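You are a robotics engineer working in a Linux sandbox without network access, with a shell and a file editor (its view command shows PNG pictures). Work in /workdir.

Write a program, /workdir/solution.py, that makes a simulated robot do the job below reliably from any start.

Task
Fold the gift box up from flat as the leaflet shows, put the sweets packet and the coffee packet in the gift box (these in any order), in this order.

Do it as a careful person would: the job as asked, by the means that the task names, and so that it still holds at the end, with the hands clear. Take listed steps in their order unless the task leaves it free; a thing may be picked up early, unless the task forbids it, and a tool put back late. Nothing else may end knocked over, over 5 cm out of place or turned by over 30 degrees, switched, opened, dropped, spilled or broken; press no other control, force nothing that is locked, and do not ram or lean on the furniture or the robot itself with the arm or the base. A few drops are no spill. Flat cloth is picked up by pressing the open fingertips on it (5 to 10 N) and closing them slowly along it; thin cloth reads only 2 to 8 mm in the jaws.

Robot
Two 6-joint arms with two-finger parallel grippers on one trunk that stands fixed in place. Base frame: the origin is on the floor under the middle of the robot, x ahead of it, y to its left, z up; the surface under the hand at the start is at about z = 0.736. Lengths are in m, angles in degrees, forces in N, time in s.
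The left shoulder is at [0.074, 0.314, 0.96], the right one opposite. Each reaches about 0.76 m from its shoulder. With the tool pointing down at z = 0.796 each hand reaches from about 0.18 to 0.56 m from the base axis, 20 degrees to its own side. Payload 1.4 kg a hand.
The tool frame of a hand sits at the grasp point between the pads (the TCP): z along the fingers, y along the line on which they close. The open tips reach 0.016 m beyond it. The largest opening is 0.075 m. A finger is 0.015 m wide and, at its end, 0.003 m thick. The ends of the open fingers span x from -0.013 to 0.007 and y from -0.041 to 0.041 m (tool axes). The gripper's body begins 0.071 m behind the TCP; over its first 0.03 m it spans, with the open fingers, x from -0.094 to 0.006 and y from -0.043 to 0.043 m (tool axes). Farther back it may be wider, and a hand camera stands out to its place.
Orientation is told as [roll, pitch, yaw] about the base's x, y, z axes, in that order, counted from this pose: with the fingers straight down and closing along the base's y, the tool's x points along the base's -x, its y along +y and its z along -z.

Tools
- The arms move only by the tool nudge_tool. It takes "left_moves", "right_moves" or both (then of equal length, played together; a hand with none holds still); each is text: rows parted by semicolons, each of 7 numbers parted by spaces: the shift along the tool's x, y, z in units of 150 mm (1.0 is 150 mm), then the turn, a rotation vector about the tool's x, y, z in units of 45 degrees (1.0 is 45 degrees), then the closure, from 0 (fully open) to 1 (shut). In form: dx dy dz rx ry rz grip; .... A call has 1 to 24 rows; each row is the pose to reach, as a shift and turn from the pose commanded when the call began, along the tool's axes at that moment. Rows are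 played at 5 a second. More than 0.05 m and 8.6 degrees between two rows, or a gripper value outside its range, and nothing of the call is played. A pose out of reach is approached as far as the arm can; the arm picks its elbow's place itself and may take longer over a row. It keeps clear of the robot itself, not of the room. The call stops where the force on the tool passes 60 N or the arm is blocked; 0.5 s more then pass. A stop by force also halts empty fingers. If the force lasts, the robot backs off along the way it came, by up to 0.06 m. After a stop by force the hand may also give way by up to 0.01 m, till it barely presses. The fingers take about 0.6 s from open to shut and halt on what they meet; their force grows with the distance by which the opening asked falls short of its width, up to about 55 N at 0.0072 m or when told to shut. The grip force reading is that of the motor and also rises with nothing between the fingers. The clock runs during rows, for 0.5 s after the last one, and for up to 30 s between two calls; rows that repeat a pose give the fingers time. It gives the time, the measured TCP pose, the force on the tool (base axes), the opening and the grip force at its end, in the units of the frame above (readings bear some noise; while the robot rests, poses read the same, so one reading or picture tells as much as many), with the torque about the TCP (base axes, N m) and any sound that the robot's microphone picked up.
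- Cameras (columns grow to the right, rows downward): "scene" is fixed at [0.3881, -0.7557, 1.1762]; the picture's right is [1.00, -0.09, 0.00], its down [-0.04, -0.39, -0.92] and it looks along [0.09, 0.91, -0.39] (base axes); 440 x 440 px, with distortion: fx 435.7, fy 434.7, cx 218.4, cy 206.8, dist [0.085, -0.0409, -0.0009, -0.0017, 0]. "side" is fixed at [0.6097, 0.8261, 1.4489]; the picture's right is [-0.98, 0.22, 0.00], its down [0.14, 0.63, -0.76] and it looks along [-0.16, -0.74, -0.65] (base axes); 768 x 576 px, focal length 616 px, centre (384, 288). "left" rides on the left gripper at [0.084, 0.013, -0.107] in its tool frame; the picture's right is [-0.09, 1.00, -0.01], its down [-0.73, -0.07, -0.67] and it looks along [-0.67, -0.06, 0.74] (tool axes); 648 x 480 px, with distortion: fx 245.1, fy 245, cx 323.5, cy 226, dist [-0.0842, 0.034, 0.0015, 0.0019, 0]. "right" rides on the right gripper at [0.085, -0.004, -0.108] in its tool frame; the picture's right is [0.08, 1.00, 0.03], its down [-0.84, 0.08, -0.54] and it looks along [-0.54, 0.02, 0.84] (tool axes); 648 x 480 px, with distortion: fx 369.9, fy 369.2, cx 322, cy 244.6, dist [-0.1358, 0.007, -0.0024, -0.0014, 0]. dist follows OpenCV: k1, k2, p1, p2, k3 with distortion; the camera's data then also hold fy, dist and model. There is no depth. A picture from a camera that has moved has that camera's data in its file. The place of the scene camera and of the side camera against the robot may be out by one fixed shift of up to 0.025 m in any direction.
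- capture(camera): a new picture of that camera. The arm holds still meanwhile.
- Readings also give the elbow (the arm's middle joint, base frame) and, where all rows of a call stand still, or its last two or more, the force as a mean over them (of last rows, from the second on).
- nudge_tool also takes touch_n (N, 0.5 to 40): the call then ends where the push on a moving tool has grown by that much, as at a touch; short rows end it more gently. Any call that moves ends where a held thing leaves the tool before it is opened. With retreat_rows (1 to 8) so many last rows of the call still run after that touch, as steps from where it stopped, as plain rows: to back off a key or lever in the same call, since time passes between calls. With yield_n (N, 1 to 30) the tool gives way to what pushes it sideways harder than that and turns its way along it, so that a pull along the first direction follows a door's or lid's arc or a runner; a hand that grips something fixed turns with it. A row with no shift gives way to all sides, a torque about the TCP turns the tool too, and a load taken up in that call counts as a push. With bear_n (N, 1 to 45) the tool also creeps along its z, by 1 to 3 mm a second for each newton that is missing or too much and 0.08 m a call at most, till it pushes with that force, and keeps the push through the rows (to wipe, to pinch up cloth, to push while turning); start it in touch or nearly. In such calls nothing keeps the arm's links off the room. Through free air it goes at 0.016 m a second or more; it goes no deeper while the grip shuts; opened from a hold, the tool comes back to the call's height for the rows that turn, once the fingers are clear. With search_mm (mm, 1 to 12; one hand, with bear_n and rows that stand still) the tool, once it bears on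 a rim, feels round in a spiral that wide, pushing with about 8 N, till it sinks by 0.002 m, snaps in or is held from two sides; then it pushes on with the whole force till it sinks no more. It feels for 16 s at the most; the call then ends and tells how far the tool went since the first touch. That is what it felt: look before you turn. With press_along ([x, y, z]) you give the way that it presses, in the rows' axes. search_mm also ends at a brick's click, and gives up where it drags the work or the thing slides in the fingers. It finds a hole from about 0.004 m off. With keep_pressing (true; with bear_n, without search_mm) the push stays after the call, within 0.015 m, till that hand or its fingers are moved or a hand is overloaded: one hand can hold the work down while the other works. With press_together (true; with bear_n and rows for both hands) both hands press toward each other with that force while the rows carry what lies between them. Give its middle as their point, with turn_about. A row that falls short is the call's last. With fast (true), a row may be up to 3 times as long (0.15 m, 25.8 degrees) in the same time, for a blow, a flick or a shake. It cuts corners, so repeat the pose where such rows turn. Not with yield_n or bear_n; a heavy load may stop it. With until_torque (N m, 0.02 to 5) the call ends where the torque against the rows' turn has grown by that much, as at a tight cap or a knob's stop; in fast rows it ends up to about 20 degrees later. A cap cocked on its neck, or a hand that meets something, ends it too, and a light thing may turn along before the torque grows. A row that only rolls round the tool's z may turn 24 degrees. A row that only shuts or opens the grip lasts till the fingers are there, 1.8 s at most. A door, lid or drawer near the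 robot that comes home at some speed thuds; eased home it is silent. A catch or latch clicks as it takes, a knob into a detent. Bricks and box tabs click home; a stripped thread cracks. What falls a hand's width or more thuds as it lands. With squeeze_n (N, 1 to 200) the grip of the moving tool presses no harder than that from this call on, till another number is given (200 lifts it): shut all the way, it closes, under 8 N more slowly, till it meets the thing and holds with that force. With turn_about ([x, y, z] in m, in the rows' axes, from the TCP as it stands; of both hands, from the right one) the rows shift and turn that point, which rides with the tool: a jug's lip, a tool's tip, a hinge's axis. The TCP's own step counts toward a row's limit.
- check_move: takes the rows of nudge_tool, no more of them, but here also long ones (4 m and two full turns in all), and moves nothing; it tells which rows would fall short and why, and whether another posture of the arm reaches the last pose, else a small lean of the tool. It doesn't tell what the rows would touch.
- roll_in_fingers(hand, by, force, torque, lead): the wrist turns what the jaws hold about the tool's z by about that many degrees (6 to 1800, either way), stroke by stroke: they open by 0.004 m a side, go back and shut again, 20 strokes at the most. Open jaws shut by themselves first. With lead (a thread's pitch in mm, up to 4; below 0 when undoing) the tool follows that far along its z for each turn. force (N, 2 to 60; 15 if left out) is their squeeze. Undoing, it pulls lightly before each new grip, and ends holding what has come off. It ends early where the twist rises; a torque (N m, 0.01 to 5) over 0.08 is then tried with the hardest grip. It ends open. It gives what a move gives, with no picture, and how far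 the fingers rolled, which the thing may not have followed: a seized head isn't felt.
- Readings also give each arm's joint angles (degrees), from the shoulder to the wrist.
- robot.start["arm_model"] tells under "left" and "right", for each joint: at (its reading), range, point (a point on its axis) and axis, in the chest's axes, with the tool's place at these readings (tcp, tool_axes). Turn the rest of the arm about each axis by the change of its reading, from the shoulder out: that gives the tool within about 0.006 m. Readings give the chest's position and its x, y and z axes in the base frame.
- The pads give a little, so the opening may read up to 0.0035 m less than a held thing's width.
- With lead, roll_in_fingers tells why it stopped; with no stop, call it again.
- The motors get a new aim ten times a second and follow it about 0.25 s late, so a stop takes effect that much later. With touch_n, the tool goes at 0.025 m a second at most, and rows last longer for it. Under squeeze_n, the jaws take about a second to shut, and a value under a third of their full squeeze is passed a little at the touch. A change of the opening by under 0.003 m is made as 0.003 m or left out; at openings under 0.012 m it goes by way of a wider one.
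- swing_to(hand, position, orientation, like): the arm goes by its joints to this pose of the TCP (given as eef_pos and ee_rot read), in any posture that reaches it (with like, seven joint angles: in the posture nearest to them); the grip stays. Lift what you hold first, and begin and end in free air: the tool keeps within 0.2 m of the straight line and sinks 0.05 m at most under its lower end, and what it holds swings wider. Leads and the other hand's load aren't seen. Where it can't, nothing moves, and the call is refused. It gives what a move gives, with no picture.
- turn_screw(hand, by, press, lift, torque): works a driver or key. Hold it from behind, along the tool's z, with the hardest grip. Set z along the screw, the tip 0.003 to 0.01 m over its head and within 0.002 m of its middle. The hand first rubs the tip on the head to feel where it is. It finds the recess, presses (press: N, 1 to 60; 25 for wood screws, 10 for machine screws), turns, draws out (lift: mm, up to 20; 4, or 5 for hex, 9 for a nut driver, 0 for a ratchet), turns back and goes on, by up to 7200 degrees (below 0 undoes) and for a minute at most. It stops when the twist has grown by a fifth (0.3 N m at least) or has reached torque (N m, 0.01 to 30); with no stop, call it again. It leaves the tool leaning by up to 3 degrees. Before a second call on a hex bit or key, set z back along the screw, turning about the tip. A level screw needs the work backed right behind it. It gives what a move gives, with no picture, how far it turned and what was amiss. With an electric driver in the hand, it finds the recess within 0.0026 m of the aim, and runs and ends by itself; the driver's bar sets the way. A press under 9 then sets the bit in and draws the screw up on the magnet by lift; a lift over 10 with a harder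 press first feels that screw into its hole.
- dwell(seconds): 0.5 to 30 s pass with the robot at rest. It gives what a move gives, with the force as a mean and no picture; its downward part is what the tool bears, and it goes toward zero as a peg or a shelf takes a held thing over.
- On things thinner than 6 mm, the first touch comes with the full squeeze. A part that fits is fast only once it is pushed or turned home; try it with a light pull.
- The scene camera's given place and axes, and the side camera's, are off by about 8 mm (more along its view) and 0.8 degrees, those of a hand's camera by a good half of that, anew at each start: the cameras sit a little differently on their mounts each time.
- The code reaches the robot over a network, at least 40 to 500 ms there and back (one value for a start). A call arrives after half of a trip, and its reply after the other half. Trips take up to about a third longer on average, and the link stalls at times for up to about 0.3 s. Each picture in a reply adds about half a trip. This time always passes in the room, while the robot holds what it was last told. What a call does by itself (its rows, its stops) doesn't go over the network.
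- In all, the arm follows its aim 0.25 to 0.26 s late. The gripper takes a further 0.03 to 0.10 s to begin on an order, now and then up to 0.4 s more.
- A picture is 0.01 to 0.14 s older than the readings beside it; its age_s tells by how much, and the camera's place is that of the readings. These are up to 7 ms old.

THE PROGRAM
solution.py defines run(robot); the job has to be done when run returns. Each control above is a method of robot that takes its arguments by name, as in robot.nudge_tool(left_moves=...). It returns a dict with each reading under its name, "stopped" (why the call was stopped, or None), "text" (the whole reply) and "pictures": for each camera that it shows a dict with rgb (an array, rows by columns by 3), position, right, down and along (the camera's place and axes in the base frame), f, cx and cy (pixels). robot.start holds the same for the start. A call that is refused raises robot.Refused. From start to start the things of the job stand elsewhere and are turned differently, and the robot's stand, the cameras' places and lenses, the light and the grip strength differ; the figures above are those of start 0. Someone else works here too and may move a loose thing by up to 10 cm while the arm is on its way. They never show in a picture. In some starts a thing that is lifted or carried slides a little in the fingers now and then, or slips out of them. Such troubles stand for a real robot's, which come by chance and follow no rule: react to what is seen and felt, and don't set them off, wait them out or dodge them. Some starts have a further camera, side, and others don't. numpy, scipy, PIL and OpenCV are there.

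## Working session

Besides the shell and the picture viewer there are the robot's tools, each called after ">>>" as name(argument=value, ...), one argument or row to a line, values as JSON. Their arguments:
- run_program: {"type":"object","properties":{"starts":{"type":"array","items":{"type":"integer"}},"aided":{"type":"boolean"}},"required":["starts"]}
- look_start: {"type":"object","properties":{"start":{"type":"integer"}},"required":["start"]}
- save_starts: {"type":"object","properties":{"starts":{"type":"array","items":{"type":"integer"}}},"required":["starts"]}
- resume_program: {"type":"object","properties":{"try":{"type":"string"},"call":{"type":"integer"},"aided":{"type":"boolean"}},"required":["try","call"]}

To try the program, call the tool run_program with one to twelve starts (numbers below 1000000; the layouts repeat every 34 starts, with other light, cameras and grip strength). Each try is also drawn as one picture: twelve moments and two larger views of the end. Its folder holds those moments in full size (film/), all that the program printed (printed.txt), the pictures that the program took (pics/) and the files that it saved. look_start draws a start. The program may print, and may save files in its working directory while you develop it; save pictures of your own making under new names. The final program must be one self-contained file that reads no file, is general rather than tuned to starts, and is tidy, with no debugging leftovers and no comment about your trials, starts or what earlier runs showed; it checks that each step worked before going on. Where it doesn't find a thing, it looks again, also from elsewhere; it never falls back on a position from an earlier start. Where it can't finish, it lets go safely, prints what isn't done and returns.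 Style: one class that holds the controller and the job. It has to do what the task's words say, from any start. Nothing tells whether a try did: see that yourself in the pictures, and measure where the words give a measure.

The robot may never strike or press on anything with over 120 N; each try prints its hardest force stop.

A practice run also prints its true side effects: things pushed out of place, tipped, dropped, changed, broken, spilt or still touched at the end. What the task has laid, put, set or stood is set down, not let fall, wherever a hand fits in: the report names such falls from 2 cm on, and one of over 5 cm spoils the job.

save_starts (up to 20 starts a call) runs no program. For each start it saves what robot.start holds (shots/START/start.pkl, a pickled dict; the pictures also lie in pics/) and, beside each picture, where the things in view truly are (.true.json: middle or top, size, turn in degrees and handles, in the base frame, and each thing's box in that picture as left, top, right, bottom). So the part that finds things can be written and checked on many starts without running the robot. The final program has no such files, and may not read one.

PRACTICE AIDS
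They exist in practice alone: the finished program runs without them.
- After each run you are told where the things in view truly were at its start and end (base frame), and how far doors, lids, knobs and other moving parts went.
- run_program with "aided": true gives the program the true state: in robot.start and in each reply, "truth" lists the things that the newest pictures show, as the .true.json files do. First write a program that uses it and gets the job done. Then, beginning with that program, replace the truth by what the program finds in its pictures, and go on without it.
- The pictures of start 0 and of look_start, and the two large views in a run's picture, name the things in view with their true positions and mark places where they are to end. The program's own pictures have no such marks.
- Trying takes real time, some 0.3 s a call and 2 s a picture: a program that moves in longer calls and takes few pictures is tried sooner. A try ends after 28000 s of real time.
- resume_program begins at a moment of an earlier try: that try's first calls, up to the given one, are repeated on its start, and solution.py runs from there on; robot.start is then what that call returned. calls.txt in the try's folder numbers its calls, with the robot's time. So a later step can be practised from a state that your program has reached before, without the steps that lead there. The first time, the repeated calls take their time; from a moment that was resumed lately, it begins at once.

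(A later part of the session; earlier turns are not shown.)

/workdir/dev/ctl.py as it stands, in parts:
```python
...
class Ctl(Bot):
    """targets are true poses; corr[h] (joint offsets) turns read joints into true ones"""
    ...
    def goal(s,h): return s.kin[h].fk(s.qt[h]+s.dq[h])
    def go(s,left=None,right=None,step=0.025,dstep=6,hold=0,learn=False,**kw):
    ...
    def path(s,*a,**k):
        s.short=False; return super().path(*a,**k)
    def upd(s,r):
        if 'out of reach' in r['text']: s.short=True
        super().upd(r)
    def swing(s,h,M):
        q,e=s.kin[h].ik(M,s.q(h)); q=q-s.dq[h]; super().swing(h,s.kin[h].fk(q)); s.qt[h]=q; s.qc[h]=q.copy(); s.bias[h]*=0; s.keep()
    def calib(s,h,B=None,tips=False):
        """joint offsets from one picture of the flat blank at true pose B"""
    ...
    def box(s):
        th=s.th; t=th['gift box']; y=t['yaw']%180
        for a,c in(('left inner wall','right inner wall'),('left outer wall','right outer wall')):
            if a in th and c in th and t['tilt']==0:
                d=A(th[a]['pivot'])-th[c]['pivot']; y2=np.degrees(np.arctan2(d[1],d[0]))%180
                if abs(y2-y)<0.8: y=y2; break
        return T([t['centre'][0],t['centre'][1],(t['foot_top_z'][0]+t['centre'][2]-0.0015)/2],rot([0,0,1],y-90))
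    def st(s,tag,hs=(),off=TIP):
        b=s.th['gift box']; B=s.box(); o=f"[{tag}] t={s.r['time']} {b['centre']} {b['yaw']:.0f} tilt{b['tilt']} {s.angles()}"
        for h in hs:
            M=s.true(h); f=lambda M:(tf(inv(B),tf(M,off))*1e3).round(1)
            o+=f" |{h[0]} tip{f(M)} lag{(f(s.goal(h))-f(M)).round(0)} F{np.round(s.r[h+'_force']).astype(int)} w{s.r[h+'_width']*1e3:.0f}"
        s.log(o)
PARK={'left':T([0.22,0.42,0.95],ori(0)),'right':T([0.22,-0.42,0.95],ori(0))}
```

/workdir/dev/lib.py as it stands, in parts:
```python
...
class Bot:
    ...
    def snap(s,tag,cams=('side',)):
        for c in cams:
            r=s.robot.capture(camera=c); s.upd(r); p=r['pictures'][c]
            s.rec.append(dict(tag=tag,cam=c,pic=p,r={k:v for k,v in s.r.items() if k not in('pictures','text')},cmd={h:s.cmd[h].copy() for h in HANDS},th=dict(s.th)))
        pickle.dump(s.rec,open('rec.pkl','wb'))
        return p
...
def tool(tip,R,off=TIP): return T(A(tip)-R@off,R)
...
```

View /workdir/tmp/m.png

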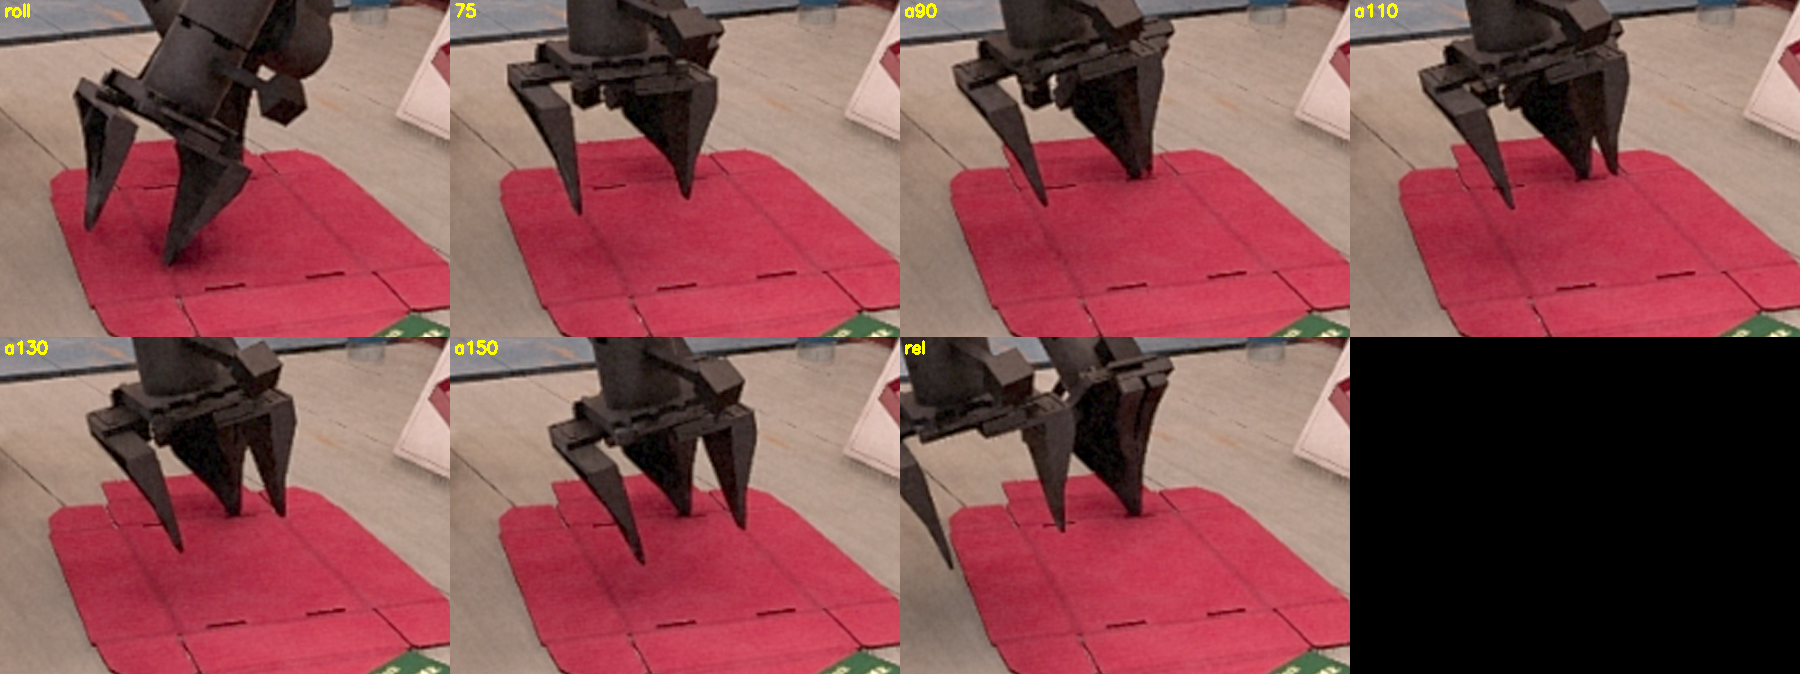

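```bash
cd /workdir; ls; cat dev/lib.py; cat dev/ctl.py
```

```text
dev
pics
runs
shots
solution.py
start0
tmp
import numpy as np, cv2, json, pickle, os
from scipy.spatial.transform import Rotation as Rot
R0=np.diag([-1.,1,-1])
A=np.array
def rpy2R(r): return Rot.from_euler('xyz',r,degrees=True).as_matrix()@R0
def R2rpy(R): return Rot.from_matrix(R@R0).as_euler('xyz',degrees=True)
def rot(ax,deg):
    ax=A(ax,float); return Rot.from_rotvec(ax/np.linalg.norm(ax)*np.radians(deg)).as_matrix()
def T(p,R):
    M=np.eye(4); M[:3,:3]=R; M[:3,3]=p; return M
def inv(M): return T(-M[:3,:3].T@M[:3,3],M[:3,:3].T)
def rv(R): return Rot.from_matrix(R).as_rotvec()
def lerp(a,b,t): return T(a[:3,3]+(b[:3,3]-a[:3,3])*t, a[:3,:3]@Rot.from_rotvec(rv(a[:3,:3].T@b[:3,:3])*t).as_matrix())
def expm(w):
    return cv2.Rodrigues(A(w,float))[0]
class Kin:
    def __init__(s,m,chest=(0,0,0.96)):
        k=[0,1,3,4,5,6]
        s.at=np.radians(A(m['at'])[k]); s.rng=np.radians(A(m['range'])[k]); s.pt=A(m['point'])[k]+A(chest); s.ax=A(m['axis'])[k]
        s.ax/=np.linalg.norm(s.ax,axis=1)[:,None]
        u,_,vt=np.linalg.svd(A(m['tool_axes']).T); s.T0=T(A(m['tcp'])+A(chest),u@vt)
    def fk(s,q,full=False):
        M=np.eye(4); P=[];X=[]
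        for i in range(6):
            P.append(M[:3,:3]@s.pt[i]+M[:3,3]); X.append(M[:3,:3]@s.ax[i])
            R=expm(s.ax[i]*(q[i]-s.at[i])); M=M@T(s.pt[i]-R@s.pt[i],R)
        M=M@s.T0
        if not full: return M
        P=A(P);X=A(X)
        return M,np.vstack([np.cross(X,M[:3,3]-P).T,X.T]),P
    def ik(s,M,q=None,it=30,margin=0.0):
        lo,hi=s.rng[:,0]+margin,s.rng[:,1]-margin; lo=lo.copy(); lo[2]=max(lo[2],0.25*(margin>0))
        q=np.clip(s.at if q is None else q,lo,hi); W=A([1,1,1,.05,.05,.05])
        for _ in range(it):
            C,J,_=s.fk(q,True)
            e=np.r_[M[:3,3]-C[:3,3],rv(M[:3,:3]@C[:3,:3].T)]*W; J=J*W[:,None]
            if np.linalg.norm(e)<1e-5: break
            free=np.ones(6,bool)
            for _ in range(3):
                Jf=J*free; d=np.linalg.solve(Jf.T@Jf+(2e-6+0.05*np.linalg.norm(e)**1.5)*np.eye(6),Jf.T@e)
                bad=((q<=lo+1e-9)&(d<0))|((q>=hi-1e-9)&(d>0))
                if not (bad&free).any(): break
                free&=~bad
            if np.abs(d).max()<1e-5: break
            q=np.clip(q+d*min(1,0.4/np.abs(d).max()),lo,hi)
        return q,np.linalg.norm(e)
HANDS=('left','right')
class Bot:
    def __init__(s,robot,state=None):
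        s.robot=robot; s.r=robot.start; s.f=open('log.txt','a'); s.n=0; s.tiles=[]; s.rec=[]
        s.cmd={h:s.meas(h) for h in HANDS}; s.grip={h:(0. if s.r[h+'_width']>0.07 else 1.) for h in HANDS}
        if 'arm_model' in s.r: s.kin={h:Kin(s.r['arm_model'][h],s.r['chest position']) for h in HANDS}
        s.th={}; s.upd(s.r)
    def log(s,*a): print(*a,file=s.f); s.f.flush()
    def upd(s,r):
        if 'left_eef_pos' in r: s.r=r
        for t in r.get('truth',[]): s.th[t['name'].replace('gift box ','')]=t
        for l in r['text'].split('\n'):
            if not l.startswith(('left_','right_','chest','time','left joints','right joints','taken','stops so far')): s.log('   !!',l[:300])
    def meas(s,h): return T(s.r[h+'_eef_pos'],rpy2R(s.r[h+'_ee_rot']))
    def q(s,h): return np.radians(A(s.r[h+'_joint angles'])[[0,1,3,4,5,6]])
    def box(s):
        t=s.th['gift box']; y=t['yaw']
        y=(y+180)%180   # u to the left
        return T([t['centre'][0],t['centre'][1],t['foot_top_z'][0]],rot([0,0,1],y-90))
    def angles(s):
        ab=lambda n:''.join(w[0] for w in n.split()).upper()
        return ' '.join(f"{ab(n)}={t['now']:.0f}" for n,t in sorted(s.th.items()) if 'now' in t and abs(t['now'])>=1)
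    def status(s,tag,hs=HANDS):
        b=s.th.get('gift box',{})
        s.log(f"[{tag}] t={s.r['time']} box",b.get('centre'),b.get('yaw'),b.get('tilt'),s.angles())
        for h in hs:
            M=s.meas(h); s.log('    ',h[0],'p',np.round(M[:3,3],4),'cmd-meas mm',np.round((s.cmd[h]-M)[:3,3]*1e3,1),'deg',np.round(np.degrees(rv(s.cmd[h][:3,:3]@M[:3,:3].T)),1),'F',s.r[h+'_force'],'w',s.r[h+'_width'])
    def snap(s,tag,cams=('side',)):
        for c in cams:
            r=s.robot.capture(camera=c); s.upd(r); p=r['pictures'][c]
            s.rec.append(dict(tag=tag,cam=c,pic=p,r={k:v for k,v in s.r.items() if k not in('pictures','text')},cmd={h:s.cmd[h].copy() for h in HANDS},th=dict(s.th)))
        pickle.dump(s.rec,open('rec.pkl','wb'))
        return p
    def path(s,left=None,right=None,step=0.02,dstep=7,hold=0,**kw):
        """lists of (pose, grip) key frames, equal length"""
        K={h:k for h,k in zip(HANDS,(left,right)) if k is not None}
        n=max(len(k) for k in K.values()); rows={h:[] for h in K}; cur={h:(s.cmd[h],s.grip[h]) for h in K}
        for i in range(n):
            nx={}
            for h,k in K.items():
                e=k[min(i,len(k)-1)]
                nx[h]=e if isinstance(e,tuple) else (e,cur[h][1])
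            m=max(max(np.linalg.norm((nx[h][0]-cur[h][0])[:3,3])/step,np.degrees(np.linalg.norm(rv(cur[h][0][:3,:3].T@nx[h][0][:3,:3])))/dstep) for h in K)
            m=max(1,int(np.ceil(m-1e-6)))
            for j in range(1,m+1):
                for h in K: rows[h].append((lerp(cur[h][0],nx[h][0],j/m),cur[h][1]+(nx[h][1]-cur[h][1])*j/m))
            cur=nx
        for h in K: rows[h]+=[rows[h][-1]]*hold
        N=len(next(iter(rows.values())))
        for i in range(0,N,24):
            a={}
            for h in K:
                I=inv(s.cmd[h]); t=[]
                for M,g in rows[h][i:i+24]:
                    D=I@M; t.append(' '.join(f'{x:.5f}' for x in [*(D[:3,3]/0.15),*(np.degrees(rv(D[:3,:3]))/45),min(1,max(0,g))]))
                a[h+'_moves']='; '.join(t)
            r=s.robot.nudge_tool(**a,**kw); s.upd(r)
            for h in K: s.cmd[h],s.grip[h]=rows[h][i:i+24][-1]
            if r['stopped']:
                s.log('   STOP',r['stopped'])
                for h in K: s.cmd[h]=s.meas(h)
                return r
        return r
    def swing(s,h,M):
        r=s.robot.swing_to(hand=h,position=[float(x) for x in M[:3,3]],orientation=[float(x) for x in R2rpy(M[:3,:3])]); s.upd(r); s.cmd[h]=M.copy()
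TIP=A([-0.003,0,0.016])
def tool(tip,R,off=TIP): return T(A(tip)-R@off,R)
def ori(yaw,pitch=0,roll=0):
    """yaw about vertical; pitch>0 points the fingers toward the body side (-x tool); roll about the tool's x"""
    return rot([0,0,1],yaw)@rot([0,1,0],-pitch)@rot([1,0,0],roll)@R0
from vis import *
OP=np.radians([0.42,1.0,0.95,1.3,1.22,1.0]); OM=np.radians([-0.42,-1.65,-1.05,-1.5,-1.25,-1.1])
AM=pickle.load(open('/workdir/shots/0/start.pkl','rb'))['arm_model']
class Ctl(Bot):
    """targets are true poses; corr[h] (joint offsets) turns read joints into true ones"""
    def __init__(s,robot):
        super().__init__(robot)
        s.kin={h:Kin(AM[h]) for h in HANDS}; s.dq={h:np.zeros(6) for h in HANDS}; s.X={}; s.bias={h:np.zeros(6) for h in HANDS}
        s.qc={h:s.qm(h) for h in HANDS}; s.qt={h:s.qm(h) for h in HANDS}; s.calls=0
        if 'arm_model' not in robot.start and os.path.exists('/workdir/tmp/state.pkl'):
            S=pickle.load(open('/workdir/tmp/state.pkl','rb')); st=min(S,key=lambda e:abs(e['time']-s.r['time'])); s.log('resumed',st['time'],s.r['time']); s.__dict__.update(st['d'])
        s.states=[]
    def keep(s):
        import copy
        s.states.append(dict(time=s.r['time'],d=copy.deepcopy({k:getattr(s,k) for k in('cmd','grip','dq','X','bias','qc','qt','th')}))); pickle.dump(s.states,open('state.pkl','wb'))
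    def qm(s,h): return s.kin[h].ik(s.meas(h),s.q(h))[0]
    def true(s,h): return s.kin[h].fk(s.qm(h)+s.dq[h])
    def goal(s,h): return s.kin[h].fk(s.qt[h]+s.dq[h])
    def go(s,left=None,right=None,step=0.025,dstep=6,hold=0,learn=False,**kw):
        K={h:(k if isinstance(k,list) else [k]) for h,k in zip(HANDS,(left,right)) if k is not None}
        n=max(len(k) for k in K.values()); rows={h:[] for h in K}; cur={h:(s.goal(h),s.grip[h]) for h in K}
        ref={h:s.qm(h) for h in K}; off={h:np.clip(s.qc[h]-ref[h]-s.bias[h],OM,OP) for h in K}; q={h:s.qt[h] for h in K}; q0=dict(ref)
        for i in range(n):
            nx={}
            for h,k in K.items():
                e=k[min(i,len(k)-1)]; nx[h]=e if isinstance(e,tuple) else (e,cur[h][1])
            m=max(max(np.linalg.norm((nx[h][0]-cur[h][0])[:3,3])/step,np.degrees(np.linalg.norm(rv(cur[h][0][:3,:3].T@nx[h][0][:3,:3])))/dstep) for h in K)
            m=max(1,int(np.ceil(m-1e-6)))
            for j in range(1,m+1):
                for h in K:
                    kin=s.kin[h]; qq,e=kin.ik(lerp(cur[h][0],nx[h][0],j/m),q[h]+s.dq[h],margin=0.05); q[h]=qq-s.dq[h]
                    if e>0.002 and j==m: s.log('   ik short',h,round(e,4),np.degrees(qq).round(0))
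                    if e>0.02: raise RuntimeError(f'unreachable {h} {np.degrees(qq).round()}')
                    d=q[h]-ref[h]; mv=np.abs(d)>np.radians(0.08); off[h]=np.where(mv,np.where(d>0,OP,OM),off[h]); ref[h]=np.where(mv,q[h],ref[h])
                    qc=np.clip(q[h]+off[h]+s.bias[h],kin.rng[:,0]+0.01,kin.rng[:,1]-0.01)
                    rows[h].append((kin.fk(qc),cur[h][1]+(nx[h][1]-cur[h][1])*j/m))
            cur=nx
        r=s.path(**rows,step=0.048,dstep=8.3,hold=hold,**kw)
        for h in K:
            qm=s.qm(h)
            if r['stopped'] or s.short:
                s.qt[h]=qm; s.qc[h]=qm+s.bias[h]+off[h]*0.7; s.cmd[h]=s.kin[h].fk(s.qc[h])
            else:
                s.qt[h]=q[h]; s.qc[h]=s.kin[h].ik(s.cmd[h],q[h])[0]
                if learn: s.bias[h]+=np.where(np.abs(qm-q0[h])>np.radians(0.3),0.7*np.clip(q[h]-qm,-0.03,0.03),0)
        s.keep()
        return r
    def path(s,*a,**k):
        s.short=False; return super().path(*a,**k)
    def upd(s,r):
        if 'out of reach' in r['text']: s.short=True
        super().upd(r)
    def swing(s,h,M):
        q,e=s.kin[h].ik(M,s.q(h)); q=q-s.dq[h]; super().swing(h,s.kin[h].fk(q)); s.qt[h]=q; s.qc[h]=q.copy(); s.bias[h]*=0; s.keep()
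    def calib(s,h,B=None,tips=False):
        """joint offsets from one picture of the flat blank at true pose B"""
        p=s.snap('cal',[h]); s.rec.pop(); B=s.box() if B is None else B
        if h not in s.X or tips:
            X=inv(s.meas(h))@camT(p); u=find_tips(p,inv(X))
            if u is not None: d=tips3d(p,inv(X),u).mean(0)-APEX*[1,0,1]; X[:3,3]-=d; s.log('tips',h,(d*1e3).round(1))
            else: s.log('no tips',h)
            s.X[h]=X
        o=fit_flat(p,inv(s.true(h)@s.X[h])@B)
        if o is None: s.log('nofit'); return
        Mt=B@inv(o[0])@inv(s.X[h]); qm=s.qm(h); old=s.true(h); s.dq[h]=s.kin[h].ik(Mt,qm)[0]-qm
        s.log('cal',h,f'res {o[1]:.2f} n {o[2]}','dq',np.degrees(s.dq[h]).round(1),'chg',((Mt-old)[:3,3]*1e3).round(1)); s.keep()
    def box(s):
        th=s.th; t=th['gift box']; y=t['yaw']%180
        for a,c in(('left inner wall','right inner wall'),('left outer wall','right outer wall')):
            if a in th and c in th and t['tilt']==0:
                d=A(th[a]['pivot'])-th[c]['pivot']; y2=np.degrees(np.arctan2(d[1],d[0]))%180
                if abs(y2-y)<0.8: y=y2; break
        return T([t['centre'][0],t['centre'][1],(t['foot_top_z'][0]+t['centre'][2]-0.0015)/2],rot([0,0,1],y-90))
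    def st(s,tag,hs=(),off=TIP):
        b=s.th['gift box']; B=s.box(); o=f"[{tag}] t={s.r['time']} {b['centre']} {b['yaw']:.0f} tilt{b['tilt']} {s.angles()}"
        for h in hs:
            M=s.true(h); f=lambda M:(tf(inv(B),tf(M,off))*1e3).round(1)
            o+=f" |{h[0]} tip{f(M)} lag{(f(s.goal(h))-f(M)).round(0)} F{np.round(s.r[h+'_force']).astype(int)} w{s.r[h+'_width']*1e3:.0f}"
        s.log(o)
PARK={'left':T([0.22,0.42,0.95],ori(0)),'right':T([0.22,-0.42,0.95],ori(0))}
```

```bash
cd /workdir; cat dev/vis.py; cat solution.py; cat dev/last.sh; cat dev/show.py; ls runs
```

```text
from lib import *
from scipy.ndimage import map_coordinates
Q=A([(125,0),(125,105.5),(123,106),(120.5,144),(107,168),(73,168),(64,168),(61.5,230.5),(0,230.5)])/1e3  # (x across, y along)
OUT=np.vstack([Q[1:-1],(Q*[-1,1])[::-1][1:-1],(Q*[-1,-1])[1:-1],(Q*[1,-1])[::-1][1:-1]])
def samples(poly,ds=0.004):
    P=[];N=[]
    for a,b in zip(poly,np.roll(poly,-1,0)):
        L=np.linalg.norm(b-a); n=int(L/ds)
        for i in range(n):
            p=a+(b-a)*(i+.5)/n
            if abs(p[1])>0.23 and 0.021<abs(p[0])<0.05: continue
            P.append(p); N.append([(b-a)[1]/L,-(b-a)[0]/L])
    return A(P),A(N)
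SP,SN=samples(OUT)
def camT(p): 
    u,_,vt=np.linalg.svd(A([p['right'],p['down'],p['along']]).T); return T(p['position'],u@vt)
def proj(p,X):
    """X in camera axes"""
    z=np.maximum(X[...,2],1e-4); x=X[...,0]/z; y=X[...,1]/z; k=p.get('dist',np.zeros(5)); r2=x*x+y*y
    ok=(X[...,2]>0.01)&(1+3*k[0]*r2+5*k[1]*r2**2>0.15)&(r2<3.5)
    g=1+k[0]*r2+k[1]*r2**2+k[4]*r2**3
    xd=x*g+2*k[2]*x*y+k[3]*(r2+2*x*x); yd=y*g+k[2]*(r2+2*y*y)+2*k[3]*x*y
    return np.stack([p['cx']+p['f']*xd,p['cy']+p.get('fy',p['f'])*yd],-1),ok
def tf(M,X): return X@M[:3,:3].T+M[:3,3]
def redness(p):
    im=cv2.GaussianBlur(p['rgb'].astype('f4'),(0,0),0.7)
    return (im[...,0]-im[...,1])/(im[...,0]+im[...,1]+20), im.max(2)
def fit_flat(p,C,verbose=False):
    """C: camera<-box"""
    red,val=redness(p); H,W=red.shape; im=p['rgb'].astype('f4'); 
    for rng in (45,30,20,12,8,5,4,4):
        eye=inv(C)[:3,3]; front=((eye[:2]-SP)*SN).sum(1)>0
        X=np.c_[SP,np.where(front,0,0.003)]; u,ok=proj(p,tf(C,X)); 
        t,_=proj(p,tf(C,X+1e-3*np.c_[-SN[:,1],SN[:,0],0*SN[:,0]])); o,_=proj(p,tf(C,X+1e-3*np.c_[SN,0*SN[:,0]]))
        t=t-u; n=np.c_[t[:,1],-t[:,0]]; n/=np.linalg.norm(n,axis=1)[:,None]+1e-9; n*=np.sign(((o-u)*n).sum(1))[:,None]
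        ok&=(u[:,0]>4)&(u[:,0]<W-5)&(u[:,1]>4)&(u[:,1]<H-5)
        s=np.arange(-rng-4,rng+4.01,0.5); G=u[:,None]+s[None,:,None]*n[:,None]
        r=map_coordinates(red,[G[...,1],G[...,0]],order=1,cval=np.nan); v=map_coordinates(val,[G[...,1],G[...,0]],order=1)
        g=map_coordinates(im[...,1],[G[...,1],G[...,0]],order=1)
        sc=np.where((r[:,:-16]>0.3)&(r[:,16:]<0.2)&(g[:,16:]>g[:,:-16]+15),(r[:,6:-10]-r[:,10:-6])*(1-0.3*np.abs(s[8:-8])/rng),0); sc=np.nan_to_num(sc)
        j=sc.argmax(1); i=np.arange(len(j)); ok&=sc[i,j]>0.04
        w=j[:,None]+np.arange(17); gg=g[i[:,None],w]; fr=(gg[:,-1:]-gg)/(gg[:,-1:]-gg[:,:1]+1e-6)
        d=s[j]+0.5*(np.clip(fr,0,1).sum(1)-0.5)
        if ok.sum()<15: return None
        X=X[ok];n=n[ok];tg=u[ok]+d[ok,None]*n
        for it in range(3):
            f=lambda x:((proj(p,tf(C@T(x[:3],expm(x[3:])),X))[0]-tg)*n).sum(1)
            e=f(np.zeros(6)); J=A([(f(np.eye(6)[k]*1e-5)-e)/1e-5 for k in range(6)]).T
            w=1/(1+(e/(rng/6))**2); Hs=J.T@(J*w[:,None]); x=-np.linalg.solve(Hs+np.diag([1/.02**2]*3+[1/.05**2]*3)*rng/6,J.T@(w*e)); C=C@T(x[:3],expm(x[3:]))
    return C,np.median(np.abs(e)),int((np.abs(e)<1.5).sum()),Hs,tg
APEX=A([0.0055,0.0395,0.0145])
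def find_tips(p,C,width=0.075):
    """C: camera<-tool. pixel apexes of both fingers"""
    out=[]; val=cv2.GaussianBlur(p['rgb'].astype('f4'),(0,0),0.6).max(2)
    for sg in(-1,1):
        a=A([APEX[0],sg*(APEX[1]-0.0375+width/2),APEX[2]])
        (u,b),_=proj(p,tf(C,A([a,a+[-0.008,sg*0.003,-0.03]])))
        n=int(p['f']*0.14); x0,y0=int(u[0]-n),int(u[1]-n); 
        if x0<0 or y0<0: return None
        w=val[y0:y0+3*n,x0:x0+2*n]
        dark=np.percentile(w[2*n:],15); bright=np.percentile(w[:n//2],30)
        if bright<dark+35: return None
        m=(w<(dark+bright)/2).astype('u1'); m=cv2.morphologyEx(m,cv2.MORPH_OPEN,np.ones((3,3)))
        k,lab,st,_=cv2.connectedComponentsWithStats(m); 
        if k<2: return None
        j=1+st[1:,4].argmax(); ys,xs=np.nonzero(lab==j); t=ys.min()
        if t<3: return None
        s=ys<=t+2; out.append([x0+xs[s].mean(),y0+t-0.5])
    return A(out)
def rays(p,u):
    Kc=A([[p['f'],0,p['cx']],[0,p.get('fy',p['f']),p['cy']],[0,0,1]])
    x=cv2.undistortPointsIter(A(u,float).reshape(-1,1,2),Kc,A(p.get('dist',np.zeros(5)),float),None,None,(3,30,1e-8))[:,0]
    return np.c_[x,np.ones(len(x))]
def tips3d(p,C,u,sep=0.079):
    d=rays(p,u); y=C[:3,1]; l=np.linalg.lstsq(np.c_[-d[0],d[1]],y*sep,rcond=None)[0]
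    return tf(inv(C),d*l[:,None])
import sys; sys.path.insert(0,'/workdir/dev')
from ctl import *
def run(robot):
    b=Ctl(robot); B=b.box(); RB=B[:3,:3]
    P=lambda x,y,z:(B@A([x,y,z,1]))[:3]
    F=A([-0.003,0.0375,0.016]); r=['right']; y=-0.07; RL=RB@ori(-70,35); RR=RB@ori(90,0,-1)
    b.swing('left',PARK['left'])
    b.go(right=tool(P(-0.03,0.03,0.10),RR,F),learn=True); b.calib('right')
    b.go(right=tool(P(-0.131,y,0.03),RR,F),learn=True); b.calib('right')
    b.swing('left',tool(P(0.03,0.11,0.08),RL)); b.calib('left')
    b.go(left=(tool(P(0.03,0.095,0.02),RL),1)); b.go(left=tool(P(0.03,0.095,-0.04),RL),step=0.008); b.st('hold',['left'])
    b.go(right=tool(P(-0.129,y,0.010),RR,F),step=0.01,learn=True)
    b.go(right=tool(P(-0.129,y,-0.03),RR,F),step=0.006); b.go(right=(b.goal('right'),0.2),hold=5,squeeze_n=10)
    M=b.goal('right'); piv=P(-0.055,y,-0.03)
    b.go(right=[T(piv-rot(RB[:,1],a)@piv,rot(RB[:,1],a))@M for a in range(3,34,3)],dstep=3.1); b.st('roll',r,F); b.snap('roll',['scene'])
    def arc(th,ps,rad): t=np.radians(th); return tool(P(-0.0665-rad*np.cos(t),y,0.0015+rad*np.sin(t)),RB@ori(90,0,ps),F)
    b.go(right=[(arc(45,25,0.050),0.1),(arc(55,15,0.048),0),arc(65,5,0.046),arc(75,0,0.044)],step=0.005); b.st('75',r,F); b.snap('75',['scene'])
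    b.go(right=[arc(60,0,0.044),arc(30,0,0.075)],step=0.005); b.st('rel',r,F)
    for a in (90,110,130,150):
        b.go(right=[arc(20,-10,0.07),arc(35,-10,0.048),arc(60,-10,0.044)]+[arc(t,-10,0.042) for t in np.linspace(60,a,4)],step=0.008); b.st(f'a{a}',r,F); b.snap(f'a{a}',['scene'])
        b.go(right=[arc(t,-10,0.042) for t in np.linspace(a,60,4)]+[arc(30,-10,0.075)],step=0.008); b.st('rel')
    b.upd(robot.dwell(seconds=10)); b.st('10s'); b.snap('rel',['scene'])
#!/bin/bash
cd /workdir; d=$(ls -d runs/* | tail -1); cat $d/log.txt | cut -c1-260; cp $d/state.pkl tmp/state_$(basename $d).pkl 2>/dev/null; rm -f tmp/m.png; python3 dev/show.py - "$@"
import sys,pickle,cv2,numpy as np,glob
run=sorted(glob.glob('/workdir/runs/*'))[-1] if sys.argv[1]=='-' else glob.glob(f'/workdir/runs/{sys.argv[1]}*')[0]
n=int(sys.argv[2]) if len(sys.argv)>2 else 4
half=float(sys.argv[3]) if len(sys.argv)>3 else 0.24
sel=sys.argv[4] if len(sys.argv)>4 else ':'
rec=pickle.load(open(run+'/rec.pkl','rb')); rec=eval(f'rec[{sel}]') if ':' in sel else [rec[int(i)] for i in sel.split(',')]
W=1800//n; H=W*3//4; ims=[]
for e in rec:
    p=e['pic']; im=p['rgb'][:,:,::-1].copy()
    if e['cam'] in('side','scene') and 'gift box' in e['th']:
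        c=np.array(e['th']['gift box']['centre'])+[0,0,0.04]-p['position']; z=c@p['along']
        u=p['cx']+p['f']*(c@p['right'])/z; v=p['cy']+p['f']*(c@p['down'])/z; r=p['f']*half/z; k=W/2/r
        im=cv2.warpAffine(im,np.array([[k,0,W/2-k*u],[0,k,H/2-k*v]]),(W,H),flags=cv2.INTER_CUBIC)
    else: im=cv2.resize(im,(W,H),interpolation=cv2.INTER_AREA)
    im=(255*(im/255.)**0.7).astype(np.uint8)
    cv2.putText(im,e['tag'],(4,16),0,0.55,(0,255,255),2); ims.append(im)
while len(ims)%n: ims.append(ims[0]*0)
cv2.imwrite('/workdir/tmp/m.png',np.vstack([np.hstack(ims[i:i+n]) for i in range(0,len(ims),n)]))
003_start26
004_start4
005_start4
006_start4
007_start29
007_start4
008_start4
009_start4
010_start4
011_start4
012_start4
```

View /workdir/start0/pics/000_side.png

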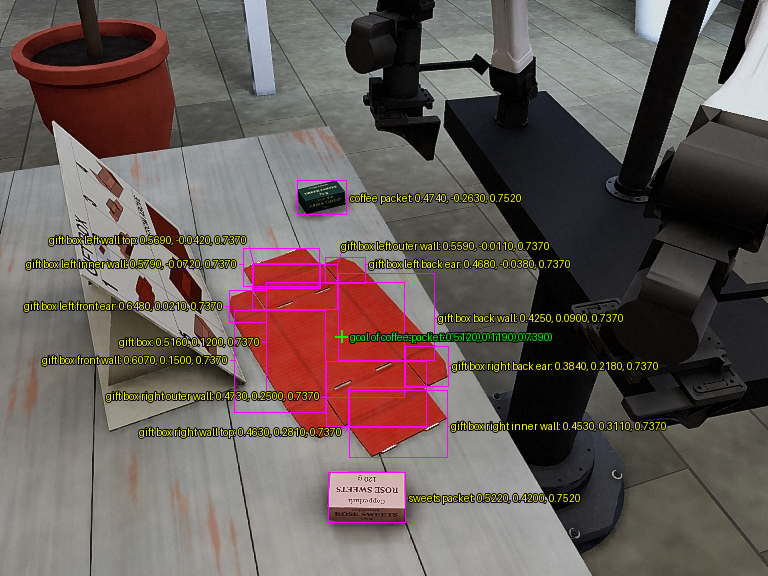

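```bash
cd /workdir; ls shots/4 shots/4/pics runs/012_start4 runs/009_start4; cat shots/4/pics/*side*.true.json | head -150; cat runs/009_start4/log.txt | cut -c1-250; cat runs/009_start4/calls.txt | cut -c1-100
```

```text
runs/009_start4:
calls.txt
film
film.png
log.txt
pics
printed.txt
rec.pkl
solution.py
state.pkl

runs/012_start4:
calls.txt
film
film.png
log.txt
pics
printed.txt
rec.pkl
solution.py
state.pkl

shots/4:
pics
start.pkl

shots/4/pics:
000_left.json
000_left.png
000_left.true.json
000_right.json
000_right.png
000_right.true.json
000_scene.json
000_scene.png
000_scene.true.json
000_side.json
000_side.png
000_side.true.json
{"time_s": 0.0, "things": [{"name": "gift box", "centre": [0.407, -0.094, 0.732], "size": [0.216, 0.133, 0.003], "yaw": -87.0, "tilt": 0, "foot_top_z": [0.731, 0.734], "box": [269, 235, 402, 342]}, {"name": "sweets packet", "centre": [0.253, 0.223, 0.745], "size": [0.097, 0.051, 0.029], "yaw": -95.0, "tilt": 0, "foot_top_z": [0.731, 0.759], "box": [341, 435, 423, 542]}, {"name": "gift box inside", "top": [0.411, -0.094, 0.734], "size": [0.172, 0.106], "yaw": -87.0}, {"name": "coffee packet", "centre": [0.424, -0.394, 0.749], "size": [0.087, 0.049, 0.036], "yaw": 28.0, "tilt": 0, "foot_top_z": [0.731, 0.767]}, {"name": "gift box left front ear", "centre": [0.306, 0.036, 0.732], "handles": [[0.309, 0.061, 0.732]], "moves": "turns", "axis": [1.0, 0.05, 0.0], "pivot": [0.305, 0.006, 0.732], "now": 0.0, "shut_open": [90.0, 0.0], "box": [360, 340, 413, 381]}, {"name": "gift box left outer wall", "centre": [0.4, 0.044, 0.732], "moves": "turns", "axis": [1.0, 0.05, 0.0], "pivot": [0.401, 0.014, 0.732], "now": 0.0, "shut_open": [90.0, 0.0], "box": [251, 326, 369, 375]}, {"name": "gift box left wall top", "centre": [0.398, 0.076, 0.732], "moves":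 "turns", "axis": [1.0, 0.05, 0.0], "pivot": [0.399, 0.072, 0.732], "now": 0.0, "shut_open": [90.0, 0.0], "box": [253, 357, 354, 377]}, {"name": "gift box left inner wall", "centre": [0.397, 0.108, 0.732], "handles": [[0.396, 0.128, 0.732]], "moves": "turns", "axis": [1.0, 0.05, 0.0], "pivot": [0.398, 0.079, 0.732], "now": 0.0, "shut_open": [90.0, 0.0], "box": [237, 360, 353, 412]}, {"name": "gift box front wall", "centre": [0.311, -0.099, 0.732], "moves": "turns", "axis": [-0.05, 1.0, 0.0], "pivot": [0.34, -0.097, 0.732], "now": 0.0, "shut_open": [90.0, 0.0], "box": [369, 247, 442, 348]}, {"name": "gift box right front ear", "centre": [0.319, -0.233, 0.732], "handles": [[0.325, -0.258, 0.732]], "moves": "turns", "axis": [-1.0, -0.05, 0.0], "pivot": [0.316, -0.203, 0.732], "now": 0.0, "shut_open": [90.0, 0.0], "box": [408, 225, 444, 251]}, {"name": "gift box right wall top", "centre": [0.415, -0.263, 0.732], "moves": "turns", "axis": [-1.0, -0.05, 0.0], "pivot": [0.415, -0.26, 0.732], "now": 0.0, "shut_open": [90.0, 0.0], "box": [332, 213, 411, 224]}, {"name": "gift box left back ear", "centre": [0.494, 0.045, 0.732], "handles": [[0.489, 0.07, 0.732]], "moves": "turns", "axis": [1.0, 0.05, 0.0], "pivot": [0.498, 0.016, 0.732], "now": 0.0, "shut_open": [90.0, 0.0], "box": [220, 318, 267, 357]}, {"name": "gift box right outer wall", "centre": [0.414, -0.231, 0.732], "moves": "turns", "axis": [-1.0, -0.05, 0.0], "pivot": [0.412, -0.202, 0.732], "now": 0.0, "shut_open": [90.0, 0.0], "box": [319, 214, 413, 243]}, {"name": "gift box right inner wall", "centre": [0.417, -0.295, 0.732], "handles": [[0.418, -0.316, 0.732]], "moves": "turns", "axis": [-1.0, -0.05, 0.0], "pivot": [0.416, -0.267, 0.732], "now": 0.0, "shut_open": [90.0, 0.0], "box": [333, 204, 414, 222]}, {"name": "gift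 box back wall", "centre": [0.502, -0.089, 0.732], "moves": "turns", "axis": [0.05, -1.0, 0.0], "pivot": [0.473, -0.09, 0.732], "now": 0.0, "shut_open": [90.0, 0.0], "box": [228, 231, 318, 325]}, {"name": "gift box right back ear", "centre": [0.508, -0.224, 0.732], "handles": [[0.505, -0.248, 0.732]], "moves": "turns", "axis": [-1.0, -0.05, 0.0], "pivot": [0.508, -0.194, 0.732], "now": 0.0, "shut_open": [90.0, 0.0], "box": [284, 211, 327, 235]}]}tips right [-3.7 -3.3  9.2]
cal right res 0.12 n 150 dq [-0.6  1.3 -1.6  2.   0.3 -0.7] chg [ 1.7 -5.8 -1.8]
==  6 -1 0.025
cal right res 0.12 n 117 dq [-1.2  1.4 -1.5  1.6  0.4 -1. ] chg [ 2.4 -2.4 -0.9]
[down] t=10.7 [0.407, -0.094, 0.732] -87 tilt0  |r tip[-128.5  -29.2   -2.8] lag[ -0.  -1. -22.] F[-6 -4 24] w75
[sq] t=12.5 [0.406, -0.094, 0.732] -87 tilt0  |r tip[-126.5  -30.7   -3. ] lag[ -1.   0. -22.] F[-7 -2 25] w73
[roll3] t=14.2 [0.407, -0.093, 0.732] -87 tilt0 FW=2 |r tip[-1.249e+02 -3.150e+01  1.000e-01] lag[ -4.   0. -21.] F[-8 -1 18] w69
[roll7] t=15.2 [0.407, -0.093, 0.732] -87 tilt0 FW=7 |r tip[-124.6  -31.8    5.8] lag[ -4.   0. -22.] F[-9 -2 17] w69
[roll14] t=16.4 [0.407, -0.093, 0.732] -87 tilt0  |r tip[-123.1  -32.2   14.8] lag[ -4.   1. -22.] F[-6 -2 14] w68
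[roll24] t=18.0 [0.406, -0.093, 0.732] -87 tilt0  |r tip[-116.7  -32.3   25.1] lag[ -5.   1. -20.] F[-5 -2 12] w58
[open] t=19.6 [0.406, -0.093, 0.732] -87 tilt0 
[rel] t=21.2 [0.406, -0.093, 0.732] -87 tilt0 
==  10 -1 0.03
cal right res 0.14 n 115 dq [-1.4  1.3 -1.6  2.  -0.2 -1.1] chg [-0.6 -0.2  0.7]
[down] t=25.8 [0.406, -0.093, 0.732] -87 tilt0  |r tip[-126.1  -26.4   -2.3] lag[ -3.  -4. -28.] F[-2 -2 29] w75
[sq] t=27.6 [0.405, -0.093, 0.732] -87 tilt0  |r tip[-127.   -26.6   -2.4] lag[ -1.  -3. -28.] F[-8 -2 29] w70
[roll3] t=29.3 [0.405, -0.093, 0.732] -87 tilt0 FW=3 |r tip[-126.   -27.6    1. ] lag[ -2.  -2. -27.] F[-10  -3  20] w69
[roll7] t=30.3 [0.405, -0.093, 0.732] -87 tilt0 FW=7 |r tip[-125.9  -27.7    5.7] lag[ -2.  -2. -27.] F[-9  0 18] w69
[roll14] t=32.1 [0.406, -0.093, 0.732] -88 tilt0 FW=17 |r tip[-124.2  -28.2   15.8] lag[ -2.  -2. -28.] F[-8  0 18] w68
[roll24] t=34.2 [0.406, -0.093, 0.732] -88 tilt0 FW=29 |r tip[-120.5  -28.9   28.3] lag[ -2.  -2. -28.] F[-6 -2 14] w67
[open] t=36.0 [0.406, -0.093, 0.732] -88 tilt0 FW=9
[rel] t=37.6 [0.406, -0.093, 0.732] -88 tilt0 FW=9
1 1.7 s swing_to
2 5.5 s nudge_tool
3 5.6 s capture
4 7.6 s nudge_tool
5 7.7 s capture
6 8.8 s nudge_tool
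7 10.7 s nudge_tool
8 12.5 s nudge_tool
9 12.6 s capture
10 14.2 s nudge_tool
11 15.2 s nudge_tool
12 16.4 s nudge_tool
13 18.0 s nudge_tool
14 18.1 s capture
15 19.6 s nudge_tool
16 21.2 s nudge_tool
17 22.2 s nudge_tool
18 22.3 s capture
19 23.8 s nudge_tool
20 25.8 s nudge_tool
21 27.6 s nudge_tool
22 27.7 s capture
23 29.3 s nudge_tool
24 30.3 s nudge_tool
25 32.1 s nudge_tool
26 34.2 s nudge_tool
27 34.3 s capture
28 36.0 s nudge_tool
29 37.6 s nudge_tool
```

```bash
cd /workdir; cat > solution.py <<'EOF'
import sys; sys.path.insert(0,'/workdir/dev')
from ctl import *
def run(robot):
    b=Ctl(robot); B=b.box(); RB=B[:3,:3]
    P=lambda x,y,z:(B@A([x,y,z,1]))[:3]
    F=A([-0.003,0.0375,0.016]); r=['right']; y=-0.07; RL=RB@ori(-70,25); RR=RB@ori(90,0,-1)
    b.swing('left',PARK['left'])
    b.go(right=tool(P(-0.03,0.03,0.10),RR,F),learn=True); b.calib('right')
    b.go(right=tool(P(-0.131,y,0.03),RR,F),learn=True); b.calib('right')
    b.swing('left',tool(P(0.02,0.11,0.08),RL)); b.calib('left')
    b.go(left=(tool(P(0.02,0.095,0.02),RL),1),learn=True)
    b.go(right=tool(P(-0.129,y,0.010),RR,F),step=0.01,learn=True)
    b.go(right=tool(P(-0.129,y,-0.03),RR,F),step=0.006); b.go(right=(b.goal('right'),0.2),hold=5,squeeze_n=10)
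    M=b.goal('right'); piv=P(-0.055,y,-0.03)
    b.go(right=[T(piv-rot(RB[:,1],a)@piv,rot(RB[:,1],a))@M for a in range(3,34,3)],dstep=3.1); b.st('roll',r,F)
    b.go(left=tool(P(0.02,0.095,-0.025),RL),step=0.008); b.st('hold',['left']); b.snap('roll',['scene'])
    B=b.box(); RB=B[:3,:3]
    def arc(th,ps,rad): t=np.radians(th); return tool(P(-0.0665-rad*np.cos(t),y,0.0015+rad*np.sin(t)),RB@ori(90,0,ps),F)
    b.go(right=[(arc(45,25,0.050),0.1),(arc(55,15,0.048),0),arc(65,5,0.046),arc(75,0,0.044)],step=0.005); b.st('75',r,F); b.snap('75',['scene'])
    b.go(right=[arc(60,0,0.044),arc(30,0,0.075)],step=0.005); b.st('rel',r,F)
    for a in (90,110,130,150):
        B=b.box(); RB=B[:3,:3]
        b.go(right=[arc(20,-10,0.07),arc(35,-10,0.048),arc(60,-10,0.044)]+[arc(t,-10,0.042) for t in np.linspace(60,a,4)],step=0.008); b.st(f'a{a}',r,F); b.snap(f'a{a}',['scene'])
        b.go(right=[arc(t,-10,0.042) for t in np.linspace(a,60,4)]+[arc(30,-10,0.075)],step=0.008); b.st('rel')
    b.upd(robot.dwell(seconds=10)); b.st('10s'); b.snap('rel',['scene'])
EOF
```

```text
(no output)
```

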